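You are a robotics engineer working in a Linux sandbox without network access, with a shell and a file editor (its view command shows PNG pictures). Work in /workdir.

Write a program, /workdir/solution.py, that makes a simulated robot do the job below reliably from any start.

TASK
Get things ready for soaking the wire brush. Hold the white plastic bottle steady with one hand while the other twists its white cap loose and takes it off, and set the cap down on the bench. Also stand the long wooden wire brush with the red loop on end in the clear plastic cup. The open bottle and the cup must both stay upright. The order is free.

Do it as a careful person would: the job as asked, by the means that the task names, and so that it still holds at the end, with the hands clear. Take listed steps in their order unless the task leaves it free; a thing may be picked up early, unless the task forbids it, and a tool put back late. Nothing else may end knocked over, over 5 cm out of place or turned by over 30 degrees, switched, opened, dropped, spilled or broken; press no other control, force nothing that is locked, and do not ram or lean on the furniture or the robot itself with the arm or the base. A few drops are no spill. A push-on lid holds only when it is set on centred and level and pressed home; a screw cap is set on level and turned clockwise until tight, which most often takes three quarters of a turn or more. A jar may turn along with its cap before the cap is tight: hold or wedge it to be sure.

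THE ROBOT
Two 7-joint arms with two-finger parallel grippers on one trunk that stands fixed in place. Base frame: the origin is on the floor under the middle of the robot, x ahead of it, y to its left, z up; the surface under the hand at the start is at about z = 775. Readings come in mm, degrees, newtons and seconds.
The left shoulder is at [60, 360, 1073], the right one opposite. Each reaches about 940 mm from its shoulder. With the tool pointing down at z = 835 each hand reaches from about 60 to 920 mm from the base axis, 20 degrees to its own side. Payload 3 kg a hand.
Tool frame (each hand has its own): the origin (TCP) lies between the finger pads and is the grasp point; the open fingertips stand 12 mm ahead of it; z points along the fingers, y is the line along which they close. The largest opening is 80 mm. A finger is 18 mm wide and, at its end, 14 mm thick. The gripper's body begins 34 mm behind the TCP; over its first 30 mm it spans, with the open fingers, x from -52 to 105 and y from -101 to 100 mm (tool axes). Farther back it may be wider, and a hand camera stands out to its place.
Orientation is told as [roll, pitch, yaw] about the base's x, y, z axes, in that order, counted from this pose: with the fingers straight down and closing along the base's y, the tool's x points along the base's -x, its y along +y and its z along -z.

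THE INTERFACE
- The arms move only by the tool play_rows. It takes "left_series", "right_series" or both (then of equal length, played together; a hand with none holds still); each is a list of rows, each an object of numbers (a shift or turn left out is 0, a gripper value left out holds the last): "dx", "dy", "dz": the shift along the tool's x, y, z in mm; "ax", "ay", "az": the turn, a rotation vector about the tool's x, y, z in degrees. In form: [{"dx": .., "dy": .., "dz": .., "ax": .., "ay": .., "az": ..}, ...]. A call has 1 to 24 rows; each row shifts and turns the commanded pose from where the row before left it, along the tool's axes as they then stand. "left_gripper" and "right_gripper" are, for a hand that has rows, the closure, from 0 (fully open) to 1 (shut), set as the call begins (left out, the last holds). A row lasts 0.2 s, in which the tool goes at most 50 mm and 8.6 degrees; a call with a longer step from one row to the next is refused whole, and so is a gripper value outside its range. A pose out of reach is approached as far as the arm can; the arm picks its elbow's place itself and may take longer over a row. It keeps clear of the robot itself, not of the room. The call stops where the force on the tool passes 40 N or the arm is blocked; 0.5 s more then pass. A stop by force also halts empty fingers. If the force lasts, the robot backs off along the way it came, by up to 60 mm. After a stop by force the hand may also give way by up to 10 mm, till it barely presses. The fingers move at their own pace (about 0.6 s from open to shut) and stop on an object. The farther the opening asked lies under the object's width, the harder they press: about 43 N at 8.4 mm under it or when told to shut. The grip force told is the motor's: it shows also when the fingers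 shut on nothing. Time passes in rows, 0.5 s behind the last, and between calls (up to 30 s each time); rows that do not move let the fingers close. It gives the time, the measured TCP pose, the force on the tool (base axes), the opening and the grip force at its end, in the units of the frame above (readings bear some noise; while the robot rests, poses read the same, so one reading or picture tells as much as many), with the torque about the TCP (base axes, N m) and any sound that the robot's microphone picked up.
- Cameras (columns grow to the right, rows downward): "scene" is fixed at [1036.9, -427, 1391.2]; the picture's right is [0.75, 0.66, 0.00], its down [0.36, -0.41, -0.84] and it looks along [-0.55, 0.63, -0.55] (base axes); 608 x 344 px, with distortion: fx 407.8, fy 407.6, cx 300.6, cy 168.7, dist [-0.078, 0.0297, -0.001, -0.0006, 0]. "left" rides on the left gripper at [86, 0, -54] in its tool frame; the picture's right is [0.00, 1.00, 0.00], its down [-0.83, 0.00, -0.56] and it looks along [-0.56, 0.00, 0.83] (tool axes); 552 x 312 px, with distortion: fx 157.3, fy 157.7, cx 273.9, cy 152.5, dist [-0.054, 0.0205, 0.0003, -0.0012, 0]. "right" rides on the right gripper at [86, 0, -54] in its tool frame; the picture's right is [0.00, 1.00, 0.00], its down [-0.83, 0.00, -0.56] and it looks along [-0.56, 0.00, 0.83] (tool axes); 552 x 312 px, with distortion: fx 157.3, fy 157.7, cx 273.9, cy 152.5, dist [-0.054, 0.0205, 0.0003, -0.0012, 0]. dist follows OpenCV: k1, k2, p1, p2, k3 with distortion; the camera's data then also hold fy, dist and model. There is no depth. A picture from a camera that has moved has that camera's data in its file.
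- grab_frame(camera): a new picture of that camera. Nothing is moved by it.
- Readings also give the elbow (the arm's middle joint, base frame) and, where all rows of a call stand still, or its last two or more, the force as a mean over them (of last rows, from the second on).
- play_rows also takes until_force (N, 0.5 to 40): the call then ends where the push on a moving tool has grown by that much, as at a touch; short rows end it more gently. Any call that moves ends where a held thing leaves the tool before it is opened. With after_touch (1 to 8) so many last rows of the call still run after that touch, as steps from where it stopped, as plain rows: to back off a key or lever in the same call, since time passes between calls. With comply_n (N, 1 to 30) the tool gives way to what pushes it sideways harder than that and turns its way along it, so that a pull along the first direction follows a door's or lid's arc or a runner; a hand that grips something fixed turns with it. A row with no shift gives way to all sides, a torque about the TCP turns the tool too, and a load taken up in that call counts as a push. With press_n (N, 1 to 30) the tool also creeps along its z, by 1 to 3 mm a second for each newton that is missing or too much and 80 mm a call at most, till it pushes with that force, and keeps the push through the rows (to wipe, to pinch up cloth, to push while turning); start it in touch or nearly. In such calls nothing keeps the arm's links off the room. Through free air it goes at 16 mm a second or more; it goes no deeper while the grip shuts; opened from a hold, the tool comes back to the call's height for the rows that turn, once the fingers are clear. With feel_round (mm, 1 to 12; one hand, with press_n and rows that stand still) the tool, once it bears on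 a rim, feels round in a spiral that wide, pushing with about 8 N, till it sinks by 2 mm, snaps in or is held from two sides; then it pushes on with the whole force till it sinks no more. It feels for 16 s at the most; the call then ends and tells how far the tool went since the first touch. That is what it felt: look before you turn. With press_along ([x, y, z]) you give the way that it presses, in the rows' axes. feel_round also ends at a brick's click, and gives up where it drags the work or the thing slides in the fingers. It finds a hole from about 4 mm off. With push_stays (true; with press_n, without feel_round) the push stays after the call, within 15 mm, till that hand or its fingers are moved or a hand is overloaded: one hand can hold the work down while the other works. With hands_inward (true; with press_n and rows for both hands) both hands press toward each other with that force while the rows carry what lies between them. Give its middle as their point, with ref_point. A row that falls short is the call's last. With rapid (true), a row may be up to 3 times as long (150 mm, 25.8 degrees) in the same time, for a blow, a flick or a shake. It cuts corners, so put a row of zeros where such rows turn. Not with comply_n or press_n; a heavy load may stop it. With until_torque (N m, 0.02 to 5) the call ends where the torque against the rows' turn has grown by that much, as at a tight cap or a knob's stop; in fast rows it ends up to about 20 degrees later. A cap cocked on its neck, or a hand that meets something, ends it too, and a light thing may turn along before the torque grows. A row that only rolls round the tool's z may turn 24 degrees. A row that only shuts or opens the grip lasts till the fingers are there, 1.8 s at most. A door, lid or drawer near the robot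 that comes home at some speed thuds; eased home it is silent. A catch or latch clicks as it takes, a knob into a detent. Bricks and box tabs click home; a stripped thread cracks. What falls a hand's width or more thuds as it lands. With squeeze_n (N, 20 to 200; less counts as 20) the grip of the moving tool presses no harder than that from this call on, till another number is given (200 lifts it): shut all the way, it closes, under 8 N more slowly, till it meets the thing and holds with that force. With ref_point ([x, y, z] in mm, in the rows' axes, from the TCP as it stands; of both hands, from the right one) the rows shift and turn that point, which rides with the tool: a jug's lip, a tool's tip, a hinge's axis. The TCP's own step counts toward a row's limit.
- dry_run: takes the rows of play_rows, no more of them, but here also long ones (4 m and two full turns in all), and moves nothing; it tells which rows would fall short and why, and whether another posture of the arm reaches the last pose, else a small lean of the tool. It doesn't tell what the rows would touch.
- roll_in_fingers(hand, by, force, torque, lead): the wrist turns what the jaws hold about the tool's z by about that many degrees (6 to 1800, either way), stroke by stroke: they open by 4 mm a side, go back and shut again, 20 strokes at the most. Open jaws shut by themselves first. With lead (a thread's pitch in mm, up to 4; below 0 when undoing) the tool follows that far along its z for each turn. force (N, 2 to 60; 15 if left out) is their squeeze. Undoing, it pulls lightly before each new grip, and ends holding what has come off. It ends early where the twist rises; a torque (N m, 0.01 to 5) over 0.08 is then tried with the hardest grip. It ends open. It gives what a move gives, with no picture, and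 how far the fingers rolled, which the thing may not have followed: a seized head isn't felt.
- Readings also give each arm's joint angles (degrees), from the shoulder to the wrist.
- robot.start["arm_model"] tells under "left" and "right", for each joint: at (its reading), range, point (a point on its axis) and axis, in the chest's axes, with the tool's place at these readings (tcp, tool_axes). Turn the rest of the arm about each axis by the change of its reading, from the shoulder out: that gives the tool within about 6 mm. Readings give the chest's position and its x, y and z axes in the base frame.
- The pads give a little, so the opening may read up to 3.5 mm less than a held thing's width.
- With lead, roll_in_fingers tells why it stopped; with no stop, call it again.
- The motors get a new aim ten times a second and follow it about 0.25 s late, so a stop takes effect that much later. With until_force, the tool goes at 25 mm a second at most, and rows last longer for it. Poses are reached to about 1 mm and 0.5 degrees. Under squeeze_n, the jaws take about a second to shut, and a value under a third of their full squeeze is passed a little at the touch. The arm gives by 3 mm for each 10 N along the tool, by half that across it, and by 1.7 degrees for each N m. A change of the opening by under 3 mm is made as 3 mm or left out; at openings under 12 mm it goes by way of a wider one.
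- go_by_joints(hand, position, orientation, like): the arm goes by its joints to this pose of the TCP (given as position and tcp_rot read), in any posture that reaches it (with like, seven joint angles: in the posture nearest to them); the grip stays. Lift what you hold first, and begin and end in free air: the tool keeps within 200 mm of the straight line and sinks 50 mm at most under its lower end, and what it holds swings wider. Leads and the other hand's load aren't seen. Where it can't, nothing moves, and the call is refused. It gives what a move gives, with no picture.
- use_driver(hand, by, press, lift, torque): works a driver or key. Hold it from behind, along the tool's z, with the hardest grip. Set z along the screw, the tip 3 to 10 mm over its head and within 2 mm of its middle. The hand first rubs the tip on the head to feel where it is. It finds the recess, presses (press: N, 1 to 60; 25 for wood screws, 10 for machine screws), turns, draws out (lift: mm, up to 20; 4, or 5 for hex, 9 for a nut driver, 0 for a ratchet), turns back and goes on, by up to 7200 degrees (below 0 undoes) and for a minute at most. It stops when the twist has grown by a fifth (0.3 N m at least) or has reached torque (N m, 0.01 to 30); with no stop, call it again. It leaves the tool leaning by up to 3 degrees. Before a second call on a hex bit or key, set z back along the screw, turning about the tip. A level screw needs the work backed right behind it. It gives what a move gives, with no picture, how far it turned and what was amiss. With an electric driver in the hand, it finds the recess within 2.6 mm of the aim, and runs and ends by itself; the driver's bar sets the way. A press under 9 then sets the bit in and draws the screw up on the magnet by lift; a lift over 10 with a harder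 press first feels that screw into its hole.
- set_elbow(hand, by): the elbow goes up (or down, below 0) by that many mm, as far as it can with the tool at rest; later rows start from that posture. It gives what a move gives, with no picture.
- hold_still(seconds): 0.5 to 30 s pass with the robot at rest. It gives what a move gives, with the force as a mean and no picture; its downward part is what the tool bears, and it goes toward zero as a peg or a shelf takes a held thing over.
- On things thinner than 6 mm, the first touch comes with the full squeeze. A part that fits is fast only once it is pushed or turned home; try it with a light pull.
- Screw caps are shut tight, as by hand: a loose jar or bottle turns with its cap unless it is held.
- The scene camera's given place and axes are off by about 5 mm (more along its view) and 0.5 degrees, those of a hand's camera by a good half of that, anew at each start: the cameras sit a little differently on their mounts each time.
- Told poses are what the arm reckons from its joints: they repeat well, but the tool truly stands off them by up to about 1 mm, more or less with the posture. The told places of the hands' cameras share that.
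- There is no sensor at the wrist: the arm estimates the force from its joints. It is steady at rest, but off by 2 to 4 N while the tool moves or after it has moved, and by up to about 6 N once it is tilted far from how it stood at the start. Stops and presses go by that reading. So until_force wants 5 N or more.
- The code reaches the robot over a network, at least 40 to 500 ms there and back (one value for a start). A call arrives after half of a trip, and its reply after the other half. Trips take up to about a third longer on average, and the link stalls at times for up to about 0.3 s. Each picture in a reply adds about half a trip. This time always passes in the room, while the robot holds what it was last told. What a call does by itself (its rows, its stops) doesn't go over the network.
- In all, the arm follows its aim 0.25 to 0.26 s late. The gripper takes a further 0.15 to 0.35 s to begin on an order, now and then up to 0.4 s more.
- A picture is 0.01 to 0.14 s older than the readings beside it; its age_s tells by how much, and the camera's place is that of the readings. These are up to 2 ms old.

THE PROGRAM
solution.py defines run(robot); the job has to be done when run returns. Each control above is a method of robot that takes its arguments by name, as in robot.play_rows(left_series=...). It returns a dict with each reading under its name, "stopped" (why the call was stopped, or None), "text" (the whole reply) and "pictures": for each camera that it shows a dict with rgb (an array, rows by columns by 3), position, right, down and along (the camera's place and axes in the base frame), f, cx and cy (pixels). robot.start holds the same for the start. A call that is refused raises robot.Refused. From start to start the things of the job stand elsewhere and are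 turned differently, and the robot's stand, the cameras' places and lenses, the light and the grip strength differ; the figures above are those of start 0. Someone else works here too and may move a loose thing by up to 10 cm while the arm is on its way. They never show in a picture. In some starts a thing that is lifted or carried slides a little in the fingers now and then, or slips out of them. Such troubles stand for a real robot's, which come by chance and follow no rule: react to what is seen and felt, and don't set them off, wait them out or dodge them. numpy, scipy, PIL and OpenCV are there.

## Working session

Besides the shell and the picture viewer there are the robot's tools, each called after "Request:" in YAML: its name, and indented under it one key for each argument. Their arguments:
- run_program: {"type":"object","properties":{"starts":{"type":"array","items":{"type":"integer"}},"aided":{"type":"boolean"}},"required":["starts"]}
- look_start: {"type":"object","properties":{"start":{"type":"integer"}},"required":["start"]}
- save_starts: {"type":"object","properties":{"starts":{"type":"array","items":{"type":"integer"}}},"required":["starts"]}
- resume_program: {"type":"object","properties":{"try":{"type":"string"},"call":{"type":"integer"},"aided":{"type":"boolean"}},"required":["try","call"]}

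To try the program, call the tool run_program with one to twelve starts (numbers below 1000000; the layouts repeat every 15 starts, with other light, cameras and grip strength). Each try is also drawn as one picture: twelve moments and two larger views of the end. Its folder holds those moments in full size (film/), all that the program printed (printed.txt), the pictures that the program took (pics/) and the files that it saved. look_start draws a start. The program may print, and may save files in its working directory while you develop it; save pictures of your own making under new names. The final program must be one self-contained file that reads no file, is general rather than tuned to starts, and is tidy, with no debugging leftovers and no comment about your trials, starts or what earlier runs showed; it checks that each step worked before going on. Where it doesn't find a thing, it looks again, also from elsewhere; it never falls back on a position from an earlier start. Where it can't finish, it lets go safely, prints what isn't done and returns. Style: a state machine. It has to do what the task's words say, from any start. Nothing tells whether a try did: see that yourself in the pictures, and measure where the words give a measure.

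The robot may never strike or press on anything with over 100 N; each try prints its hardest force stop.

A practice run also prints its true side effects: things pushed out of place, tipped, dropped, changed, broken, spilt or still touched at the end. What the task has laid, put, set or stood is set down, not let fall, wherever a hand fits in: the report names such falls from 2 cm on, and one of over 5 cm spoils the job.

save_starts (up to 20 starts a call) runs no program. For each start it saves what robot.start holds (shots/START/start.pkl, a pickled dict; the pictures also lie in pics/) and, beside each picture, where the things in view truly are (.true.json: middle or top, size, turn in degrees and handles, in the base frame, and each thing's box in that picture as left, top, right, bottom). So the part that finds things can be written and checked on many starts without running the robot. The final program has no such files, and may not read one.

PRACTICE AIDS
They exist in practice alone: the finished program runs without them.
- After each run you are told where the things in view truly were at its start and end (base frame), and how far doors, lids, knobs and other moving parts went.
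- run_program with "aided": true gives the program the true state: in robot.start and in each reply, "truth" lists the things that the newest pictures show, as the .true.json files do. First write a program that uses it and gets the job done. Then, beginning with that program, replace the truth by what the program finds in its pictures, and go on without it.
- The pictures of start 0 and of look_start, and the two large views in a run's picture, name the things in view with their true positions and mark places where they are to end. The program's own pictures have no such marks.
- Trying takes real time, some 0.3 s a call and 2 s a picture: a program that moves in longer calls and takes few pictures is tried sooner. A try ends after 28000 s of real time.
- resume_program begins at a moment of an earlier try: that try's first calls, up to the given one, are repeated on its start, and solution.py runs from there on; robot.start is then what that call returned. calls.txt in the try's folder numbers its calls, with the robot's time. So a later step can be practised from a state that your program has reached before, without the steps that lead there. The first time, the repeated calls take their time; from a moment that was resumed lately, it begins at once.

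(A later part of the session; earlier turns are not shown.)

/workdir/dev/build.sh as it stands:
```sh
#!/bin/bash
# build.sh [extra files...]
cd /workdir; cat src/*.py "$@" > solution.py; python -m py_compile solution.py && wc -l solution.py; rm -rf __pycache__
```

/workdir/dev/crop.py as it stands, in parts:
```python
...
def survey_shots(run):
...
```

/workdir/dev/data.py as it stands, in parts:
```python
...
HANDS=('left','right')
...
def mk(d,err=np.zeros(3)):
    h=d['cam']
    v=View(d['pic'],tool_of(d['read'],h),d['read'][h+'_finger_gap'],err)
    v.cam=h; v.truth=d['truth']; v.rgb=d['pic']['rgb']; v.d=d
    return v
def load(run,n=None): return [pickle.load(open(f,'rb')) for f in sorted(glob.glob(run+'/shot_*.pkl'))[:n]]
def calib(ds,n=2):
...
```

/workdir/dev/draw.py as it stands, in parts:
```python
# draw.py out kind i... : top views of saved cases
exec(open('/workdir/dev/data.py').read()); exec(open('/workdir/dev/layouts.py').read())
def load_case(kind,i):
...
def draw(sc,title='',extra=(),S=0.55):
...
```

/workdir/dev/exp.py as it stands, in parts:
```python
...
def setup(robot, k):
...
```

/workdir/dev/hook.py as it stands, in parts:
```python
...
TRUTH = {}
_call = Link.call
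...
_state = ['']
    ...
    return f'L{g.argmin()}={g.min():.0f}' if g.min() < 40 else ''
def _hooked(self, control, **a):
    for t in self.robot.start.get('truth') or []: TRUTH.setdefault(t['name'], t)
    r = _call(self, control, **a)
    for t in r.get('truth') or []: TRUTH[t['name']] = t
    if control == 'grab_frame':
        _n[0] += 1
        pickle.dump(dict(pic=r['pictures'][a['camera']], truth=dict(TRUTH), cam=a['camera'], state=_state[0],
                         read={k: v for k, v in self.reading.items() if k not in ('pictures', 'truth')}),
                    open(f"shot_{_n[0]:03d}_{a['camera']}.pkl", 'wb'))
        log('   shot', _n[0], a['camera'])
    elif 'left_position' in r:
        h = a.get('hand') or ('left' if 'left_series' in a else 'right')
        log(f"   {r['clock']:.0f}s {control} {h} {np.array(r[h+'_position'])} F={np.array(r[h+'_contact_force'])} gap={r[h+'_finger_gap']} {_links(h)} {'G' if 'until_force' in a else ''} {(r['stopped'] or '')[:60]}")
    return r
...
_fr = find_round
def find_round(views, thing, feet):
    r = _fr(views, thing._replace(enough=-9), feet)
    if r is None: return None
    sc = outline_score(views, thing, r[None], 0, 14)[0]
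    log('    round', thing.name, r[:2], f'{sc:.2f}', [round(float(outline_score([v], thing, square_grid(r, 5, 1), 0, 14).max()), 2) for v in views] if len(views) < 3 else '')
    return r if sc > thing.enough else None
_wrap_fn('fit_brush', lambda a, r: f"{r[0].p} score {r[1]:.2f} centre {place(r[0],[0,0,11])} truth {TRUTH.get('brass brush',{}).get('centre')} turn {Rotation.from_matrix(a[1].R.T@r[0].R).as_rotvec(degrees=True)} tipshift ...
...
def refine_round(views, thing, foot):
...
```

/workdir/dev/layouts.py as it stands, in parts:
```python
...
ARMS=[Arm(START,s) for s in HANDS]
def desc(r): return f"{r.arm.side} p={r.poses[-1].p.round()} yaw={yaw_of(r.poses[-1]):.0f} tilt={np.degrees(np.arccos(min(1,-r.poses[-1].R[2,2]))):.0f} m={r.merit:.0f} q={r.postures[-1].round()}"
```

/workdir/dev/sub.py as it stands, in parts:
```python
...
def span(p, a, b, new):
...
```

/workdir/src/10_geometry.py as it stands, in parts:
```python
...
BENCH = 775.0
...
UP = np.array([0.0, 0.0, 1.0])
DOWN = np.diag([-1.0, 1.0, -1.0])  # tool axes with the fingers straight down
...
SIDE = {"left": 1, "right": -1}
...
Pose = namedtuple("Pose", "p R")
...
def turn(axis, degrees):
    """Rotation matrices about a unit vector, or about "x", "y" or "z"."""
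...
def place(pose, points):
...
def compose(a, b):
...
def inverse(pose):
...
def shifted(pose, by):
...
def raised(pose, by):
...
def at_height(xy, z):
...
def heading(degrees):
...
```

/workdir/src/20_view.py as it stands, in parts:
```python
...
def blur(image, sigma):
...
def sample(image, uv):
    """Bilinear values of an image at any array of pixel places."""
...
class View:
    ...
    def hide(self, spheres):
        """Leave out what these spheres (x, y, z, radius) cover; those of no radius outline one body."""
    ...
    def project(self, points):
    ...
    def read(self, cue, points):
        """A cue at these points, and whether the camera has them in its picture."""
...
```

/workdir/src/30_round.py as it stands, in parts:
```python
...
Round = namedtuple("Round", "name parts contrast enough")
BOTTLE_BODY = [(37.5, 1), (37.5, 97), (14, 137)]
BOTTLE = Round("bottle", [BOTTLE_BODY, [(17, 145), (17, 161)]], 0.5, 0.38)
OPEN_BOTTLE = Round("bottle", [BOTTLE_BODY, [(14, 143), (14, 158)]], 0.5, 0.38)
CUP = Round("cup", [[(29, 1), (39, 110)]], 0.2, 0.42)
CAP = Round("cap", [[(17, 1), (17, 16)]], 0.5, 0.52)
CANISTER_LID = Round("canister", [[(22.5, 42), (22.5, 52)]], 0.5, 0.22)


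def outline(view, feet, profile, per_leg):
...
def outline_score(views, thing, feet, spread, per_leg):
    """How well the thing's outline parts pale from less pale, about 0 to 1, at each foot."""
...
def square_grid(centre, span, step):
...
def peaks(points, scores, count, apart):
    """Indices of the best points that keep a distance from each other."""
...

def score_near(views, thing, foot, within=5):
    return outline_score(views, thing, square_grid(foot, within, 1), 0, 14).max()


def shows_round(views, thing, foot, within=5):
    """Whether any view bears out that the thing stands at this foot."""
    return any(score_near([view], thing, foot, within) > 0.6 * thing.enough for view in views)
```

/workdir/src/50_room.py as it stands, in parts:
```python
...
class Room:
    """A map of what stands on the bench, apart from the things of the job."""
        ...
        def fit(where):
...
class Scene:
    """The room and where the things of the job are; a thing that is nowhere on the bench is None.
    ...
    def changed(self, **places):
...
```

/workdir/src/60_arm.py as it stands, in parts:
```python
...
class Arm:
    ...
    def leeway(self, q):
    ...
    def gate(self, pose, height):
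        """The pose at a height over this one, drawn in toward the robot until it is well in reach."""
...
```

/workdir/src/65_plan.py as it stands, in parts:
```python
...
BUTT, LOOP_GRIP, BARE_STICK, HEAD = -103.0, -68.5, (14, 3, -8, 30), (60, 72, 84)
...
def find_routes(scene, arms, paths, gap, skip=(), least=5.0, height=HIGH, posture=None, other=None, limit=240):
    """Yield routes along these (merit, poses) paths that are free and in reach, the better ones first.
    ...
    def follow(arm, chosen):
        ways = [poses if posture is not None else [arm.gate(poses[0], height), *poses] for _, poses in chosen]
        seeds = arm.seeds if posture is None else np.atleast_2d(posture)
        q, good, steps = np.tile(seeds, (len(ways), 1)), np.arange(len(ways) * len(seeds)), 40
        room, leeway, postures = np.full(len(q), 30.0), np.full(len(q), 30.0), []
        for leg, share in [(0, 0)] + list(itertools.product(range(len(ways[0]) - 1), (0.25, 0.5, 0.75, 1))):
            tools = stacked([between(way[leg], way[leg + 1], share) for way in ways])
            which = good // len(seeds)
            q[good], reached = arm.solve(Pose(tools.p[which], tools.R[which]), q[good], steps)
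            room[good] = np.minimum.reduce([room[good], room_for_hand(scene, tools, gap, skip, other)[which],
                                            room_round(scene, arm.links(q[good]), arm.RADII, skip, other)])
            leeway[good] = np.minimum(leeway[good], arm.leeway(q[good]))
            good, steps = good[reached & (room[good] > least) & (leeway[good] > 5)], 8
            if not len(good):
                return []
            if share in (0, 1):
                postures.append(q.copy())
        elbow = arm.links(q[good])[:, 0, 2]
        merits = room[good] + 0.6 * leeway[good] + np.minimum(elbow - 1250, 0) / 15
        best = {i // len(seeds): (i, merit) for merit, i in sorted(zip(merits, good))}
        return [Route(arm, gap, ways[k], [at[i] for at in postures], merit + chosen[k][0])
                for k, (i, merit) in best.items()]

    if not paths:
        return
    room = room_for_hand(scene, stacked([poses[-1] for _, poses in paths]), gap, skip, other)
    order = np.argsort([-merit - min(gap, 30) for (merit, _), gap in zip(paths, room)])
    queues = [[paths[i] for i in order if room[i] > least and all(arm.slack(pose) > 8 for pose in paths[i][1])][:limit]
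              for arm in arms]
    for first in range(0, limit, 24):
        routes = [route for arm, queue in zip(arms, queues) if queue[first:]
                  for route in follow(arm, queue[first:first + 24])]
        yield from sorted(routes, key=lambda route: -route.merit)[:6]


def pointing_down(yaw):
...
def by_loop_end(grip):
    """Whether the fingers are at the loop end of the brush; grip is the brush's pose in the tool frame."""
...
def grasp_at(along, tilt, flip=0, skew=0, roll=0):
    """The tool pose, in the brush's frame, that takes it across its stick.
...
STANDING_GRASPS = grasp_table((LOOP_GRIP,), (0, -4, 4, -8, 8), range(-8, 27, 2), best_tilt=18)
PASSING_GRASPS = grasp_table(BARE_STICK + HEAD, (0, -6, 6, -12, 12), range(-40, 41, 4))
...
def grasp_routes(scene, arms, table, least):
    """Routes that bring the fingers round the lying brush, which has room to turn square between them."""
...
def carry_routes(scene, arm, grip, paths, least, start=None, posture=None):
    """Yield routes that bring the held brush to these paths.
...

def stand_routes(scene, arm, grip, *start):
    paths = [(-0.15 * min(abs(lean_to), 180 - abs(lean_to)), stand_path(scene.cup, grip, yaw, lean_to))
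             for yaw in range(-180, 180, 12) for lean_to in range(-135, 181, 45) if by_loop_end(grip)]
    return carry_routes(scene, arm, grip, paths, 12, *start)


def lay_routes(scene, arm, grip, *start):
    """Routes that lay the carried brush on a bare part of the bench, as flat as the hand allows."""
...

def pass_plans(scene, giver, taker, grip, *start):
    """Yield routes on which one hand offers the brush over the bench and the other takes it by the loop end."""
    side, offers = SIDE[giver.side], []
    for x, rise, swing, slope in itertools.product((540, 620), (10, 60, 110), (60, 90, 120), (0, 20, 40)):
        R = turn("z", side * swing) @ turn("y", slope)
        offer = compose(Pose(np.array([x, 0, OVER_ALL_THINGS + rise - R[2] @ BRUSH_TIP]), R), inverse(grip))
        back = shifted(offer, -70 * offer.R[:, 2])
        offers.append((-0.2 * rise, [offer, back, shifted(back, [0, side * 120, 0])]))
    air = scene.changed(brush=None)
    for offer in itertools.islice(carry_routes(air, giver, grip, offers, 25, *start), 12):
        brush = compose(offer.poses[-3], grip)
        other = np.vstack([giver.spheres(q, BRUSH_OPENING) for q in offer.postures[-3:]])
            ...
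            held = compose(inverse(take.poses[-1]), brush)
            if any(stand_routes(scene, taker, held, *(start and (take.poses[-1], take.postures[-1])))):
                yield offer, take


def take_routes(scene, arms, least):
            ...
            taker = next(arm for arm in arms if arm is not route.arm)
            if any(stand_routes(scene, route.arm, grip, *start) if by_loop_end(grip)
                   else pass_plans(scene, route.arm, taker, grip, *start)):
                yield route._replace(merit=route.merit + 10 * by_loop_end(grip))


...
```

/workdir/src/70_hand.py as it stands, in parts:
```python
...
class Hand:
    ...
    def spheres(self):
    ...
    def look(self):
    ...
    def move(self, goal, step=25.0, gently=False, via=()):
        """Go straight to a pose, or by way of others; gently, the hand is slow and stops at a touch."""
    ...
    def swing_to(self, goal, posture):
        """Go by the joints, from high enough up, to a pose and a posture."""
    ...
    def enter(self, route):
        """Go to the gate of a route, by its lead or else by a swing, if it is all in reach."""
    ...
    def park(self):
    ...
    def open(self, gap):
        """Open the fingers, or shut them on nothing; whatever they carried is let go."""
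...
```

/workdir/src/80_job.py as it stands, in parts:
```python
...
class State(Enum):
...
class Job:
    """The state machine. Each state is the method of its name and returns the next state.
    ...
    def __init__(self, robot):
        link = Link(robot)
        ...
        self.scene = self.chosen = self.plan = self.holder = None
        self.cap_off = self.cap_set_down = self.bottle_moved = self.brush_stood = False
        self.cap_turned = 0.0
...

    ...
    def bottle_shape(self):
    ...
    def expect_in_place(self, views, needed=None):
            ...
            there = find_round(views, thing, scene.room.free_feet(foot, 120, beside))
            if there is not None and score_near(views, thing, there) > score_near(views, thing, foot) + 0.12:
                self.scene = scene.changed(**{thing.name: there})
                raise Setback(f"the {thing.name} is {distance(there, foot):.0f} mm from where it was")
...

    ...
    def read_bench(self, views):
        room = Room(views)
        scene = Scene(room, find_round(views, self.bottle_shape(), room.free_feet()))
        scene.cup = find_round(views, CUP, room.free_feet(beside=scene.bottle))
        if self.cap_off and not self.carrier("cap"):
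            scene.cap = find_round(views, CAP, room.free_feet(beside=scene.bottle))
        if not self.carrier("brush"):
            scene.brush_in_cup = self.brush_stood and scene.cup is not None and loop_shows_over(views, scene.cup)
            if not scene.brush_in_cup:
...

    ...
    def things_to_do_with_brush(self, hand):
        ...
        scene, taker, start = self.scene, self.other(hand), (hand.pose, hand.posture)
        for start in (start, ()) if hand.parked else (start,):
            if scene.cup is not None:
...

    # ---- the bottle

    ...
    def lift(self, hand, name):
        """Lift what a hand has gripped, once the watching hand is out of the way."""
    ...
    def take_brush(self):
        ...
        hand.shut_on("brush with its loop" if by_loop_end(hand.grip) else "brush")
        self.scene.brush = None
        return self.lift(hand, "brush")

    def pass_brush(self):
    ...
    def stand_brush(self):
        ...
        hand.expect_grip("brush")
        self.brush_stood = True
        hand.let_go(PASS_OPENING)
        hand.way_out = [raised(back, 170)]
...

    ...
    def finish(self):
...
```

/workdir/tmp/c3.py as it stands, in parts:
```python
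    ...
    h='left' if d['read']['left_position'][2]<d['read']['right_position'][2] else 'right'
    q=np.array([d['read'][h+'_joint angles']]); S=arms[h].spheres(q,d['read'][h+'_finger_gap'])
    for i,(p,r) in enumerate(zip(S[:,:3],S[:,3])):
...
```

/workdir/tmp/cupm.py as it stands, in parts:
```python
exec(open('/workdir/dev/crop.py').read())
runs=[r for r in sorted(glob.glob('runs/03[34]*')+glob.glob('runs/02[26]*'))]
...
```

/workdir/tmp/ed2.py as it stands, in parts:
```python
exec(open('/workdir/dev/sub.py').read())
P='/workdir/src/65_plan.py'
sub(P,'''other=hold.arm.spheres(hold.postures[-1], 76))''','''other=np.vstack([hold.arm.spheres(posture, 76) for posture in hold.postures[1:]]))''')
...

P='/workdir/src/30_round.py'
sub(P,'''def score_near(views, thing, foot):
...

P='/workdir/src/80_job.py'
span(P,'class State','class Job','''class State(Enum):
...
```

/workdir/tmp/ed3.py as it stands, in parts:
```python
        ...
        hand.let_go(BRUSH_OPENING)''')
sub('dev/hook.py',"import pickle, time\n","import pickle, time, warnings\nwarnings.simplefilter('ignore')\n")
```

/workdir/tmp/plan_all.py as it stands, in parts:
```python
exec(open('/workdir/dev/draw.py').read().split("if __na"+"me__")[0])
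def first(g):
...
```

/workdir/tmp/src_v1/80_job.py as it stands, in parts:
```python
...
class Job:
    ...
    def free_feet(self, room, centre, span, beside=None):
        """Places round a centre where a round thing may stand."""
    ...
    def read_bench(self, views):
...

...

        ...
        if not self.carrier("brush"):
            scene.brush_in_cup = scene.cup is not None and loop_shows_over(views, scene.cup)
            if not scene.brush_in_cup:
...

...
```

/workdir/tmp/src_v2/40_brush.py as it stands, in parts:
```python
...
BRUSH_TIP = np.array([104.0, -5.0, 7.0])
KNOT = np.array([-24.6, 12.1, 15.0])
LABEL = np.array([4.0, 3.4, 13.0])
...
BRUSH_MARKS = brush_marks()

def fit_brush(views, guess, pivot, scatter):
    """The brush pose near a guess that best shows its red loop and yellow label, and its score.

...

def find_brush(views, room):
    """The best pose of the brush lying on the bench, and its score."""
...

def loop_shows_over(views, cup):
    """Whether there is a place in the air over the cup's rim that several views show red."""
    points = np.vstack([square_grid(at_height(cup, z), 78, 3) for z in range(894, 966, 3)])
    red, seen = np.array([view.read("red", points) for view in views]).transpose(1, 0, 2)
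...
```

```bash
cd /workdir && cat > dev/replay.py <<'E'
exec(open('/workdir/dev/crop.py').read()); _sheet=sheet
exec(open('/workdir/dev/draw.py').read().split("if __na"+"me__")[0].replace("exec(open('/workdir/dev/data.py').read()); ",""))
def views_of(run,ns,ds=None):
    ds=ds or load(run); err=calib(ds); V=[]
    for n in ns:
        d=ds[n-1]; v=mk(d,err[d['cam']]); o=HANDS[d['cam']=='left']
        v.hide(ARMS[HANDS.index(o)].spheres(np.array(d['read'][o+'_joint angles']),d['read'][o+'_finger_gap'])); V.append(v)
    return V
def scene_at(run,i,cap_off=True,carried=None):
    j=Job.__new__(Job); j.cap_off=cap_off; j.scene=None; j.visits=Counter({State.TAKE_BRUSH:1}); j.brush_stood=True; j.carrier=lambda n:n==carried
    sc=j.read_bench(views_of(run,survey_shots(run)[i])); sc.bottle_home=sc.bottle; return sc
def first(g): return next(iter(g),None)
E
cat > tmp/r1.py <<'E'
exec(open('/workdir/dev/replay.py').read())
sc=scene_at('runs/034_start109',-2); print(sc.bottle,sc.cup,sc.brush.p)
for table in (STANDING_GRASPS,PASSING_GRASPS):
  for r in itertools.islice(grasp_routes(sc,ARMS,table,14),6):
    grip,start=compose(inverse(r.poses[-1]),sc.brush),(r.poses[1],r.postures[1]); t=time.time()
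    print(desc(r),'flip',int(grip.R[0,0]<0))
    if by_loop_end(grip):
        for s in itertools.islice(stand_routes(sc,r.arm,grip,*start),2): print('     ',desc(s),min(r.arm.leeway(q) for q in s.postures).round())
    else:
        for o,k in itertools.islice(pass_plans(sc,r.arm,ARMS[r.arm is ARMS[0]],grip,*start),1):
            s=first(stand_routes(sc,k.arm,compose(inverse(k.poses[-1]),compose(o.poses[-3],grip)),k.poses[-1],k.postures[-1])); print('     ',round(o.merit),round(k.merit),desc(s))
    print('      t',round(time.time()-t,1))
E
OMP_NUM_THREADS=1 python tmp/r1.py
```

```text
[559.   -1.8 775. ] [634.2 101.5 775. ] [809.9  46.5 775. ]
left p=[742.  39. 788.] yaw=-178 tilt=0 m=35 q=[  38.   61.  -20.   69.   21.   54. -162.] flip 0
      left p=[661. 171. 947.] yaw=-84 tilt=90 m=15 q=[  13.   35.  -16.  112.  100.   94. -131.] 60.0
      t 0.7
left p=[742.  39. 789.] yaw=-178 tilt=2 m=34 q=[  47.   63.  -33.   71.   35.   54. -168.] flip 0
      left p=[606. 171. 949.] yaw=-96 tilt=88 m=14 q=[  24.   35.  -30.  115.   93.  106. -161.] 48.0
      t 0.7
left p=[742.  39. 789.] yaw=-178 tilt=2 m=34 q=[  23.   60.    2.   67.   -1.   55. -152.] flip 0
      t 0.7
left p=[742.  39. 789.] yaw=-178 tilt=4 m=33 q=[  57.   69.  -47.   72.   52.   57. -174.] flip 0
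      left p=[605. 172. 951.] yaw=-96 tilt=86 m=18 q=[  38.   39.  -45.  116.   99.  112. -160.] 49.0
      left p=[662. 171. 952.] yaw=-84 tilt=86 m=14 q=[  36.   41.  -42.  112.  109.  104. -127.] 51.0
      t 0.8
left p=[742.  39. 789.] yaw=-178 tilt=4 m=32 q=[  23.   61.    3.   64.   -1.   59. -153.] flip 0
      t 0.7
right p=[742.  39. 789.] yaw=-178 tilt=4 m=32 q=[  29.   66.    4.   57.   -6.   54. -149.] flip 0
      t 0.7
left p=[802.  49. 790.] yaw=-166 tilt=12 m=11 q=[  25.   65.   -2.   60.   -8.   46. -136.] flip 0
      44 39 right p=[ 583.  101. 1010.] yaw=0 tilt=14 m=44 q=[-89. -39. 122.  97.  29.  52.  26.]
      t 0.9
left p=[802.  49. 790.] yaw=14 tilt=12 m=11 q=[ 23.  65.   1.  60. -12.  46.  45.] flip 1
      44 18 right p=[ 668.   42. 1002.] yaw=-60 tilt=34 m=46 q=[18. 39. 11. 76. 29. 70. 76.]
      t 0.9
```

```bash
cd /workdir && python - <<'E'
from dev.sub import *
P='src/65_plan.py'
sub(P,'(leeway[good] > 5)], 8','(leeway[good] > least_leeway)], 8')
sub(P,'''    if not paths:
        return
    room = room_for_hand''','''    if not paths:
        return
    least_leeway = np.clip(0.6 * least, 5, 9)
    room = room_for_hand''')
sub(P,'def stand_routes(scene, arm, grip, *start):','def stand_routes(scene, arm, grip, least, *start):')
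sub(P,'return carry_routes(scene, arm, grip, paths, 12, *start)','return carry_routes(scene, arm, grip, paths, least, *start)')
sub(P,'def pass_plans(scene, giver, taker, grip, *start):','def pass_plans(scene, giver, taker, grip, least, *start):')
sub(P,'stand_routes(scene, taker, held, *(start','stand_routes(scene, taker, held, least, *(start')
sub(P,'''            if any(stand_routes(scene, route.arm, grip, *start) if by_loop_end(grip)
                   else pass_plans(scene, route.arm, taker, grip, *start)):''','''            if any(stand_routes(scene, route.arm, grip, max(least, 11), *start) if by_loop_end(grip)
                   else pass_plans(scene, route.arm, taker, grip, max(least, 11), *start)):''')
J='src/80_job.py'
span(J,'''        for start in (start, ()) if hand.parked''','    # ---- the bottle','''        if scene.cup is not None and self.failures[State.STAND_BRUSH] + self.failures[State.PASS_BRUSH] < 4:
            for start, least in itertools.product((start, ()) if hand.parked else (start,), (14, 10, 7)):
                yield State.STAND_BRUSH, stand_routes(scene, hand.arm, hand.grip, least, *start)
                yield State.PASS_BRUSH, pass_plans(scene, hand.arm, taker.arm, hand.grip, least, *start)
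        if hand.parked:
            yield State.LAY_BRUSH_DOWN, lay_routes(scene, hand.arm, hand.grip)

''')
sub(J,'''        self.scene.brush = None
        return self.lift(hand, "brush")''','''        self.scene.brush = None
        self.failures[State.STAND_BRUSH] = self.failures[State.PASS_BRUSH] = 0
        return self.lift(hand, "brush")''')
# the cup and the brush in it
sub(J,'self.cap_off = self.cap_set_down = self.bottle_moved = self.brush_stood = False','self.cap_off = self.cap_set_down = self.bottle_moved = False')
sub(J,'        self.brush_stood = True\n','')
sub(J,'scene.brush_in_cup = self.brush_stood and scene.cup is not None and loop_shows_over(views, scene.cup)','scene.brush_in_cup = scene.cup is not None and loop_shows_over(views, scene.cup)')
sub(J,'''        scene = Scene(room, find_round(views, self.bottle_shape(), room.free_feet()))
        scene.cup = find_round(views, CUP, room.free_feet(beside=scene.bottle))
''','''        scene, before = Scene(room), self.scene or Scene(room)
        scene.bottle = find_round(views, self.bottle_shape(), room.free_feet(), before.bottle)
        scene.cup = find_round(views, CUP, room.free_feet(beside=scene.bottle), before.cup)
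''')
sub(J,'''            if there is not None and score_near(views, thing, there) > score_near(views, thing, foot) + 0.12:
''','''            to_beat = max(score_near(views, thing, foot) + 0.12, thing.enough + 0.06)
            if there is not None and score_near(views, thing, there) > to_beat:
''')
R='src/30_round.py'
sub(R,'0.5, 0.38)','0.5, 0.33)',2); sub(R,'0.2, 0.42)','0.2, 0.36)')
span(R,'def find_round','def score_near','''def find_round(views, thing, feet, last_seen=None):
    """The foot point of a round thing that stands near any of these, or None; where it last was, a faint one counts."""
    if not len(feet):
        return None
    scores = outline_score(views, thing, feet, 7, 6)
    foot, score = max((refine_round(views, thing, feet[i]) for i in peaks(feet, scores, 4, 25)), key=lambda f: f[1])
    if score > thing.enough:
        return foot
    return last_seen if last_seen is not None and score_near(views, thing, last_seen) > FAINT * thing.enough else None


''')
sub(R,'> 0.6 * thing.enough','> FAINT * thing.enough')
sub(R,'''CANISTER_LID = Round("canister", [[(22.5, 42), (22.5, 52)]], 0.5, 0.22)
''','''CANISTER_LID = Round("canister", [[(22.5, 42), (22.5, 52)]], 0.5, 0.22)
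FAINT = 0.68  # the share of that score that bears out a thing at a known place
''')
sub('src/40_brush.py','range(894, 966, 3)','range(909, 966, 3)')
s=open('dev/hook.py').read()
s=s.replace("def _hooked(self, control, **a):","def _hooked(self, control, tries=1, **a):").replace("r = _call(self, control, **a)","r = _call(self, control, tries, **a)")
s=s.replace("def find_round(views, thing, feet):","def find_round(views, thing, feet, last=None):").replace("return r if sc > thing.enough else None","return r if sc > thing.enough else None if last is None else _fr(views, thing, feet, last)")
open('dev/hook.py','w').write(s)
E
cat > tmp/r2.py <<'E'
exec(open('/workdir/dev/replay.py').read())
import builtins
def cnt(views,cup):
    points = np.vstack([square_grid(at_height(cup, z), 78, 3) for z in range(909, 966, 3)])
    red, seen = np.array([view.read("red", points) for view in views]).transpose(1, 0, 2)
    agreeing = ((red > 0.4) * seen).sum(0)
    return int((agreeing >= np.maximum(0.4 * seen.sum(0), 3)).sum())
runs=sorted(glob.glob('runs/03[34]*')+glob.glob('runs/02[26]*'))
for run in runs[int(sys.argv[1])::2]:
    ds=load(run); o=[]; S=survey_shots(run)
    for ns in S[:1]+S[1:][-3:]:
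        T=ds[ns[-1]-1]['truth']
        for m in sorted({6,len(ns)}): o.append(f"{'IN' if 860<T['brass brush']['centre'][2]<900 else ''}{cnt(views_of(run,ns[:m],ds),T['rinse cup']['centre'])}")
    print(run[5:],*o,flush=True)
E
for i in 0 1; do OMP_NUM_THREADS=1 python tmp/r2.py $i > tmp/o$i.txt 2>&1 & done; wait; cat tmp/o[01].txt
```

```text
022_start3 0 0 0 IN926
022_start7 0 0 0 IN253
026_start10 0 0 0 IN83
026_start12 0 0 0
026_start14 0 0 0 IN43
033_start13 0 0 0 0 0 0 0
034_start105 0 0 0 0 0
034_start107 0 0 0 IN0 IN12
034_start109 0 0 0 0
022_start6 0 0 0 IN42 IN120
022_start8 0 0 0 IN110
026_start11 0 0 0 IN196
026_start13 0 0 0 0 0
033_start12 0 12 0 IN386
033_start7 0 0 0 IN259
034_start106 0 0 0 IN33
034_start108 0 0 0 0
034_start13 0 0 IN271 IN218
```

```bash
cd /workdir && python - <<'E'
from dev.sub import *
B='src/40_brush.py'
span(B,'def fit_brush','def find_brush','''def brush_scores(views, poses, softness):
    """How well the views show the red loop and the yellow label of a brush at each of these poses."""
    found = seen = 0
    for view, (cue, (points, weights)) in itertools.product(views, BRUSH_MARKS.items()):
        uv = view.project(points @ poses.R.transpose(0, 2, 1) + poses.p[:, None])
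        detail = view.detail(poses.R[0] @ KNOT + poses.p[0])
        picture = blur(getattr(view, cue) * view.open, max(softness * detail, 0.4))
        found = found + detail ** 2 * sample(picture, uv) @ weights
        seen = seen + detail ** 2 * (0.1 + sample(view.open, uv[0])) @ np.maximum(weights, 0)
    return found / seen


def fit_brush(views, guess, pivot, scatter):
    """The brush pose near a guess that the views bear out best, and its score.

    scatter is how far it may be off, as shifts along and turns about its axes through pivot.
    """
    random = np.random.default_rng(0)
    scatter = np.array(scatter, float)
    mean, shape = np.zeros(6), np.eye(6)
    for softness in (3, 3, 2, 2, 1.5, 1, 0.5, 0.5, 0, 0, 0, 0):
        tries = mean + np.vstack([np.zeros(6), random.normal(size=(900, 6))]) @ shape.T
        R = guess.R @ Rotation.from_rotvec(tries[:, 3:] * scatter[3:], degrees=True).as_matrix()
        p = place(guess, pivot + tries[:, :3] * scatter[:3]) - R @ pivot
        scores = brush_scores(views, Pose(p, R), softness)
        order = np.argsort(0.004 * scores.max() * (tries ** 2).sum(1) - scores)[:50]
        mean = tries[order].mean(0)
        shape = np.linalg.cholesky(0.7 * np.cov(tries[order].T) + 0.3 * shape @ shape.T)
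    return Pose(p[order[0]], R[order[0]]), scores[order[0]]


''')
span(B,'def loop_shows_over',None,'''def find_brush_in(views, cup):
    """The best pose of the brush standing on its bristle end in the cup, against the rim, and its score."""
    angles = np.array(list(itertools.product(range(0, 360, 10), (9, 13, 17, 21, 25), range(0, 360, 30))))
    lean_to, lean, spin = angles.T
    R = turn("z", lean_to) @ turn("y", 90 + lean) @ turn("x", spin)
    tips = cup + 3 * UP + (30 - 107 * np.tan(np.radians(lean)))[:, None] * heading(lean_to)
    p = tips - R @ STICK_END
    best = peaks(R @ KNOT + p, brush_scores(views, Pose(p, R), 4), 3, 15)
    return max((fit_brush(views, Pose(p[i], R[i]), KNOT, (3, 3, 3, 12, 3, 3)) for i in best), key=lambda fit: fit[1])
''')
sub(B,'''KNOT = np''','''STICK_END = np.array([104.0, 1.0, 7.0])
KNOT = np''')
E
cat > tmp/r2.py <<'E'
exec(open('/workdir/dev/replay.py').read())
runs=sorted(glob.glob('runs/03[34]*')+glob.glob('runs/02[26]*'))
for run in runs[int(sys.argv[1])::2]:
    ds=load(run); o=[]; S=survey_shots(run)
    for ns in S[:1]+S[1:][-3:]:
        T=ds[ns[-1]-1]['truth']; c=T['brass brush']['centre']; t=time.time()
        V=views_of(run,ns[:6],ds); t=time.time(); b,s=find_brush_in(V,at_height(T['rinse cup']['centre'],BENCH))
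        o.append(f"IN{s:.2f}{(place(b,[0,0,11])-c).round()}" if 860<c[2]<900 else f'{s:.2f}')
    print(run[5:],*o,round(time.time()-t,1),flush=True)
E
for i in 0 1; do OMP_NUM_THREADS=1 python tmp/r2.py $i > tmp/o$i.txt 2>&1 & done; wait; cat tmp/o[01].txt
```

```text
022_start3 0.08 0.01 0.01 IN0.72[-0. -2. -4.] 1.7
022_start7 0.03 0.03 0.02 IN0.35[-0.  1. -2.] 1.8
026_start10 0.00 0.00 0.01 IN0.12[ 4.  1. -3.] 1.7
026_start12 0.04 0.04 0.03 1.8
026_start14 0.00 0.00 0.02 IN0.37[ 1.  0. -2.] 1.8
033_start13 0.07 0.07 0.03 0.03 2.0
034_start105 0.03 0.03 0.03 0.03 2.0
034_start107 0.05 0.05 0.05 IN0.14[-2. -2. -3.] 2.1
034_start109 0.04 0.05 0.05 0.06 2.2
022_start6 0.05 0.05 0.04 IN0.17[-0. -0. -1.] 1.7
022_start8 0.02 0.02 0.01 IN0.14[8. 4. 1.] 1.7
026_start11 0.03 0.03 0.03 IN0.15[-2. -0.  3.] 1.8
026_start13 0.07 0.07 0.08 0.04 1.8
033_start12 0.03 0.03 0.04 IN0.45[-0. -0. -2.] 1.8
033_start7 0.03 0.03 0.03 IN0.37[ 0.  1. -2.] 2.0
034_start106 0.03 0.04 0.03 IN0.24[-2.  1. -1.] 2.0
034_start108 0.07 0.08 0.06 0.07 2.2
034_start13 0.07 0.07 IN0.33[-1. -1. -3.] 2.2
```

```bash
cd /workdir && cat dev/exp.py; cat tmp/e1.py | head -30; grep -n 'stand_brush\|pass_brush' runs/034_start106/log.txt; grep -v '^   shot' runs/034_start106/log.txt | awk '/== pass_brush/{p=1} /== stand_brush/{if(p)exit} p' | tail -12 | cut -c1-200; sed -n '300,345p' runs/034_start106/calls.txt | cut -c1-110
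```

```text
# ---- experiment helpers
def setup(robot, k):
    if 'arm_model' not in robot.start:
        s = pickle.load(open(f'/workdir/shots/{k}/start.pkl', 'rb'))
        for key in ('arm_model', 'chest position', 'chest axes'): robot.start.setdefault(key, s[key])
    return Job(robot)
def rel(hand, name, note=''):
    hand.look(); t = TRUTH.get(name)
    print(f"{note:14s} tcp {hand.pose.p} gap {hand.gap} F {hand.read('grasp_force')}", t and (t['centre'], (np.array(t['centre']) - hand.pose.p) @ hand.pose.R, t.get('tilt'), t.get('yaw')))
DBG = {}
def ideal(k):
    import types
    g = dict(globals()); exec(open('/workdir/dev/layouts.py').read().replace("g=globals()", "g=Room.finish.__globals__").replace("HANDS", "SIDE"), g); return g['ideal_scene'](k)
def true_brush(hand):
    v = hand.look(); t = TRUTH['brass brush']
    guess = Pose(at_height(t['centre'], BENCH), turn('z', t['yaw'] + 90))
    return fit_brush([v], guess, KNOT, (2, 2, 0, 0, 0, 1.5))[0]
def run(robot):
    job = setup(robot, 14); hand = job.hands['right']; N = 'brass brush'; sc = ideal(14).changed(brush=None, cap=None)
    other = job.hands['left']; other.move(raised(other.pose, 60)); other.swing_to(other.rest, other.REST_POSTURE)
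    _state[0] = 'drop'
    hand.load = 'brush'; hand.grip = inverse(grasp_on(Pose(np.zeros(3), np.eye(3)), LOOP_GRIP, 14)); job.see_brush_in(hand, [hand.look()])
    hand.move(hand.arm.gate(hand.pose, 1180))
    b0 = compose(hand.pose, hand.grip); paths = []
    for d, roll in itertools.product(range(0, 360, 20), (120, -120, 135, -135, 110, -110)):
        b = Pose(np.array([700, -20, 1010.0]), turn('z', d) @ turn('x', roll)); g = compose(b, inverse(hand.grip))
        paths.append((0.5 * abs(roll), [g]))
    r = next(find_routes(sc, [hand.arm], paths, 80, (), 3, 1180))
    hand.enter(r); hand.move(r.poses[1]); print(compose(hand.pose, hand.grip).R)
    hand.open(80); hand.move(shifted(hand.pose, -100 * hand.pose.R[:, 2] * [1, 1, 0] + 20 * UP), step=45); hand.move(raised(hand.pose, 150)); hand.park()
    for h in (other, hand):
        for x in (380, 560, 740):
            h.swing_to(Pose(np.array([x, SIDE[h.side] * 110, 1090], float), DOWN), h.REST_POSTURE); h.look()
        h.park()
    t = TRUTH[N]; print(t); c = np.array(t['centre'])
    for dx, dy, yaw in ((0, 0, 0), (-40, 0, 90), (-40, 0, -90), (-60, 0, 0), (60, 0, 0)):
        hand.swing_to(Pose(at_height(c + [dx, dy, 0], 1100), pointing_down(yaw)), hand.REST_POSTURE) if abs(dx) + abs(dy) == 0 else None
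        try: hand.move(Pose(at_height(c + [dx, dy, 0], 900), pointing_down(yaw))); hand.look(); hand.move(raised(hand.pose, 60))
        except Setback as e: print(e)
530:== pass_brush
561:== stand_brush
   q [ 22.5   5.    5.5 134.5 149.7  37.   18. ] brush None
   547s play_rows right [ 575.6  -54.4 1007.3] F=[-0.1 -1.3 -3.4] gap=26.5   
   548s play_rows right [ 575.6  -54.3 1007.3] F=[-0.2 -1.3 -3.5] gap=26.5   
   549s play_rows left [ 615.4   -0.6 1007.3] F=[-0.7 -0.9  0.2] gap=42.4   
   550s play_rows left [ 613.5    5.9 1076. ] F=[-0.3 -1.9 -0.3] gap=42.4   
   552s play_rows left [ 614.2  126.7 1076.3] F=[-0.5 -1.5 -0.5] gap=42.4   
   553s play_rows left [ 614.3  126.2 1100.5] F=[-0.5 -1.  -0.6] gap=42.4   
   556s go_by_joints left [ 399.7  480.2 1180.1] F=[-0.1 -1.6  0.3] gap=42.4   
    fit_brush [619.7  -1.2 979.2] score 0.89 centre [621.8   0.9 989.8] truth [621.0, -1.0, 991.0] turn [ 1.7 -0.  -0.7] tipshift [ 1.  -0.6  0. ]
   cpu 1.1
== choose
   cpu 0.5
300 492.9 s grab_frame
301 493.0 s grab_frame
302 495.2 s play_rows
303 495.3 s grab_frame
304 495.5 s grab_frame
305 497.6 s play_rows
306 497.7 s grab_frame
307 497.9 s grab_frame
308 500.2 s play_rows
309 500.3 s grab_frame
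310 500.5 s grab_frame
311 502.6 s play_rows
312 502.6 s grab_frame
313 502.8 s grab_frame
314 504.9 s play_rows
315 504.9 s grab_frame
316 505.1 s grab_frame
317 506.8 s play_rows
318 510.0 s play_rows
319 510.1 s grab_frame
320 510.2 s grab_frame
321 512.3 s play_rows
322 513.1 s play_rows
323 517.7 s play_rows
324 518.6 s play_rows
325 521.4 s play_rows
326 524.0 s play_rows
327 525.0 s dry_run
328 528.0 s play_rows
329 529.0 s play_rows
330 530.2 s play_rows
331 533.2 s go_by_joints
332 533.2 s dry_run
333 534.8 s play_rows
334 534.9 s grab_frame
335 537.4 s play_rows
336 538.4 s play_rows
337 538.5 s grab_frame
338 540.4 s play_rows
339 540.5 s grab_frame
340 542.0 s play_rows
341 544.8 s play_rows
342 546.7 s play_rows
343 547.5 s play_rows
344 548.6 s play_rows
345 550.0 s play_rows
```

```bash
cd /workdir && for r in runs/02[01]* runs/02[3-5]* runs/02[7-9]* runs/03[0-2]*; do echo "$r: $(ls $r/shot_* 2>/dev/null | wc -l) $(tail -2 $r/printed.txt | cut -c1-230)"; done; sed -n '346,356p' runs/034_start106/calls.txt; grep -n ' 4[0-9][0-9]\.' runs/034_start108/calls.txt | head -2
```

```text
runs/020_start14: 46 no route 34 -66
no route 34 -66
runs/021_start14: 89 x x x x x x 32 -50 z 0.9 gap 19.5 -> 19.5 rose 14 tilt 5
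32 -50 z 3.8 gap 19.2 -> 18.9 rose 13 tilt 3
runs/023_start6: 112 20 789 32.6 789.4 0 0 -0 -0 -1 0 -0 -1 0 0 -0 -0 -0 0
20 787.5 32.6 788.5 -1 -2 -0 -1 0 -0 1 0 -0 0 -0 -0 -1 0
runs/024_start6: 9 up 8           tcp [759.8 -39.8 796.1] gap 59.8 F 0.0 ([759.0, -39.0, 783.0], array([-1.1,  0.1, 13.1]), 0, -22.0)
up 18          tcp [759.6 -40.2 806.5] gap 59.8 F 0.0 ([759.0, -39.0, 783.0], array([-1.3, -0.4, 23.5]), 0, -22.0)
runs/025_start6: 3 up 4           tcp [759.9 -39.8 792.2] gap 47.8 F 0.0 ([754.0, -43.0, 783.0], array([-0.7,  6.6,  9.2]), 0, -23.0)
up 18          tcp [759.9 -39.2 806.2] gap 47.8 F 0.1 ([754.0, -43.0, 783.0], array([-0.2,  6.8, 23.3]), 0, -23.0)
runs/027_start13: 3 rows 0.5       tcp [ 558.5 -268.5 1181.1] gap 25.9 F 45.6 ([513.0, -224.0, 1154.0], array([55.3, -1.6, 41.5]), 18, 44.0)
the right hand was stopped in row 4 (right hand): the held thing left the tool; the commanded pose is now the measured one [ 518.9 -320.7 1179.9]
runs/028_start13: 11 shift 0.3      tcp [ 630.  -179.8 1152.1] gap 0.0 F 31.4 ([793.0, -63.0, 786.0], array([-78.5, 167.9, 374. ]), 0, -148.0)
shift 0.6      tcp [ 531.6 -308.3 1165.1] gap 0.0 F 31.0 ([793.0, -63.0, 786.0], array([ 24.8, 272.3, 444.4]), 0, -148.0)
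runs/029_start13: 13 end            tcp [818.4 -17.7 821.5] gap 26.5 F 17.4 ([813.0, 51.0, 814.0], array([57.3, -1.4, 39. ]), 3, 1.0)
20 [26.7, 26.7, 26.7, 26.5, 26.5, 26.5, 26.5, 26.5, 26.5, 26.5, 26.5]
runs/030_start14: 3 0 3 [626.0, -109.0, 786.0] [41.0, 208.0, 22.0] -112.0 0 [775.0, 796.0]
no regrasp
runs/031_start14: 1     r = next(find_routes(sc, [hand.arm], paths, 42, (), 8, 1180))
StopIteration
runs/032_start14: 12  [-0.   0.9 -0.3]]
{'name': 'brass brush', 'centre': [652.0, 56.0, 786.0], 'size': [41.0, 208.0, 22.0], 'yaw': -136.0, 'tilt': 0, 'foot_top_z': [775.0, 796.0]}
346 551.8 s play_rows
347 552.8 s play_rows
348 555.8 s go_by_joints
349 555.9 s grab_frame
350 556.7 s dry_run
351 560.1 s play_rows
352 561.8 s play_rows
353 564.5 s play_rows
354 565.5 s play_rows
355 565.6 s grab_frame
356 565.8 s grab_frame
246:246 402.9 s play_rows
247:247 406.7 s go_by_joints
```

```bash
cd /workdir && cat > tmp/e2.py <<'E'
DBG = {}
def ideal(k):
    g = dict(globals()); exec(open('/workdir/dev/layouts.py').read().replace("g=globals()", "g=Room.finish.__globals__").replace("HANDS", "SIDE"), g); return g['ideal_scene'](k)
def run(robot):
    job = setup(robot, 1); hand = job.hands['right']; N = 'brass brush'; sc = ideal(1).changed(brush=None, cap=None)
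    hand.mount_error = np.array([0, -.5, 1.6]); _state[0] = 'drop'
    hand.load = 'brush'; hand.grip = inverse(grasp_at(LOOP_GRIP - 5, 70))
    fits = [fit_brush([hand.look()], compose(hand.pose, inverse(grasp_at(LOOP_GRIP - 5, t))), np.array([-73., 0, 8]), (3, 1.5, 2, 4, 9, 5)) for t in (70, 90, 110)]
    hand.grip = compose(inverse(hand.pose), max(fits, key=lambda f: f[1])[0])
    paths = []
    for d, slope, x, y in itertools.product(range(0, 360, 15), SLOPES, (680, 720), (-20, 20)):
        R = turn('z', d) @ turn('y', slope) @ turn('x', ROLL)
        b = Pose(np.array([x, y, 795.0]) + 85 * heading(d) - R @ STICK_END, R); g = compose(b, inverse(hand.grip))
        paths.append((-0.5 * slope, [raised(g, 150), g, shifted(g, -50 * g.R[:, 2]), raised(shifted(g, -50 * g.R[:, 2]), 100)]))
    for r in itertools.islice(find_routes(sc, [hand.arm], paths, 60, (), 5, 1180, limit=600), 6):
        try: hand.enter(r); break
        except Setback as e: print(e)
    hand.move(r.poses[2]); print(compose(hand.pose, hand.grip).R)
    hand.open(70); hand.move(r.poses[3]); hand.move(r.poses[4]); hand.park(); _state[0] = 'survey'
    for side, h in job.hands.items():
        h.open(80)
        for x in (380, 560, 740): h.move(h.arm.gate(Pose(np.array([x, SIDE[side] * 110, 1090.]), DOWN), 1090)); h.look()
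        h.park()
    t = TRUTH[N]; print(t); c = np.array(t['centre']); _state[0] = 'close'
    if t['tilt'] > 5:
        for yaw, z in ((0, 930), (90, 900), (180 - 1, 900)):
            try: hand.swing_to(Pose(at_height(c, 1100), pointing_down(yaw)), hand.REST_POSTURE); hand.move(Pose(at_height(c, z), pointing_down(yaw)), gently=True); hand.look()
            except Setback as e: print(e)
E
echo "ROLL, SLOPES = 180, (20, 30, 40)" > tmp/e2a.py; dev/build.sh dev/hook.py dev/exp.py tmp/e2.py tmp/e2a.py
```

```text
1986 solution.py
```

Request:
resume_program:
  try: "034_start106"
  call: 349
  aided: true

```text
start 106: the program ran to its end; ended at 648 s after 44 calls; force stops 0; side effects: none; picture: runs/035_start106/film.png
truly, at the start (base frame, mm): isopropyl bottle middle [376.0, -45.0, 854.0], turned -63.0 degrees; brass brush middle [845.0, 7.0, 786.0], turned -79.0 degrees; rinse cup middle [538.0, 32.0, 830.0], turned 26.0 degrees; filament dryer lid middle [520.0, -240.0, 888.0], turned to -0.0 degrees (shut 0.0, open 100.0); isopropyl bottle cap middle [376.0, -45.0, 928.0], turned -63.0 degrees; red filament spool middle [623.0, 326.0, 808.0], turned -12.0 degrees; filament dryer middle [535.0, -240.0, 808.0], turned 90.0 degrees; grey filament spool middle [422.0, 314.0, 808.0], turned -10.0 degrees; filament dryer plug middle [340.0, -140.0, 830.0], turned -6.0 degrees; filament dryer heat dial middle [673.0, -275.0, 824.0], turned to 0.0 degrees (shut 0.0, open 120.0); filament dryer power switch middle [680.0, -334.0, 822.0], turned to -0.0 degrees (shut 0.0, open 44.0); filament dryer cord middle [340.0, -287.0, 790.0]; filament dryer start button middle [668.0, -142.0, 819.0], slid to -0.0 (shut 0.0, open 4.0); flush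 cutters handle middle [726.0, 152.0, 780.0], turned to -0.0 degrees (shut 0.0, open 19.0); flush cutters middle [739.0, 205.0, 780.0], turned 57.0 degrees; yellow filament spool middle [828.0, 324.0, 808.0], turned -39.0 degrees
truly, at the end (base frame, mm): isopropyl bottle middle [376.0, -45.0, 854.0], turned -64.0 degrees; brass brush middle [725.0, -3.0, 804.0], turned -156.0 degrees; rinse cup middle [538.0, 32.0, 830.0], turned 26.0 degrees; spent desiccant canister middle [740.0, -100.0, 801.0], turned 70.0 degrees; spent desiccant canister middle [790.0, -100.0, 801.0], turned 70.0 degrees; filament dryer start button middle [668.0, -142.0, 819.0], slid to -0.0 (shut 0.0, open 4.0); flush cutters handle middle [755.0, 133.0, 780.0], turned to -0.0 degrees (shut 0.0, open 19.0); flush cutters handle middle [726.0, 152.0, 780.0], turned to -0.0 degrees (shut 0.0, open 19.0); flush cutters middle [768.0, 186.0, 780.0], turned 57.0 degrees; flush cutters middle [739.0, 205.0, 780.0], turned 57.0 degrees; isopropyl bottle cap middle [822.0, -240.0, 783.0], turned -78.0 degrees; filament dryer heat dial middle [673.0, -275.0, 824.0], turned to 0.0 degrees (shut 0.0, open 120.0); filament dryer lid middle [520.0, -240.0, 888.0], turned to -0.0 degrees (shut 0.0, open 100.0); filament dryer middle [535.0, -240.0, 808.0], turned 90.0 degrees; untrimmed phone stand middle [770.0, -320.0, 815.0], turned 90.0 degrees; filament dryer power switch middle [680.0, -334.0, 822.0], turned to -0.0 degrees (shut 0.0, open 44.0)
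truly, parts that move: filament dryer lid turns from 0 (shut) to 100 (open) degrees: -0 at the start, -0 to -0 on the way, -0 at the end; filament dryer heat dial turns from 0 (shut) to 120 (open) degrees: 0 at the start, 0 to 0 on the way, 0 at the end; filament dryer power switch turns from 0 (shut) to 44 (open) degrees: -0 at the start, -0 to -0 on the way, -0 at the end; filament dryer start button slides from 0 (shut) to 4 (open) mm: -0 at the start, -0 to -0 on the way, -0 at the end; flush cutters handle turns from 0 (shut) to 19 (open) degrees: -0 at the start, -0 to -0 on the way, -0 at the end; winder take up turntable turns from 0 (shut) to 360 (open) degrees: -0 at the start, -0 to -0 on the way, -0 at the end; spool winder crank turns from 0 (shut) to 360 (open) degrees: -0 at the start, -0 to -0 on the way, -0 at the end; flush cutters handle turns from 0 (shut) to 19 (open) degrees: -0 at the start, -0 to -0 on the way, -0 at the end
[[-0.2  1.   0.1]
 [ 0.8  0.3 -0.5]
 [-0.5  0.  -0.9]]
{'name': 'brass brush', 'centre': [725.0, -3.0, 804.0], 'size': [41.0, 208.0, 22.0], 'yaw': -156.0, 'tilt': 165, 'foot_top_z': [766.0, 842.0]}
```

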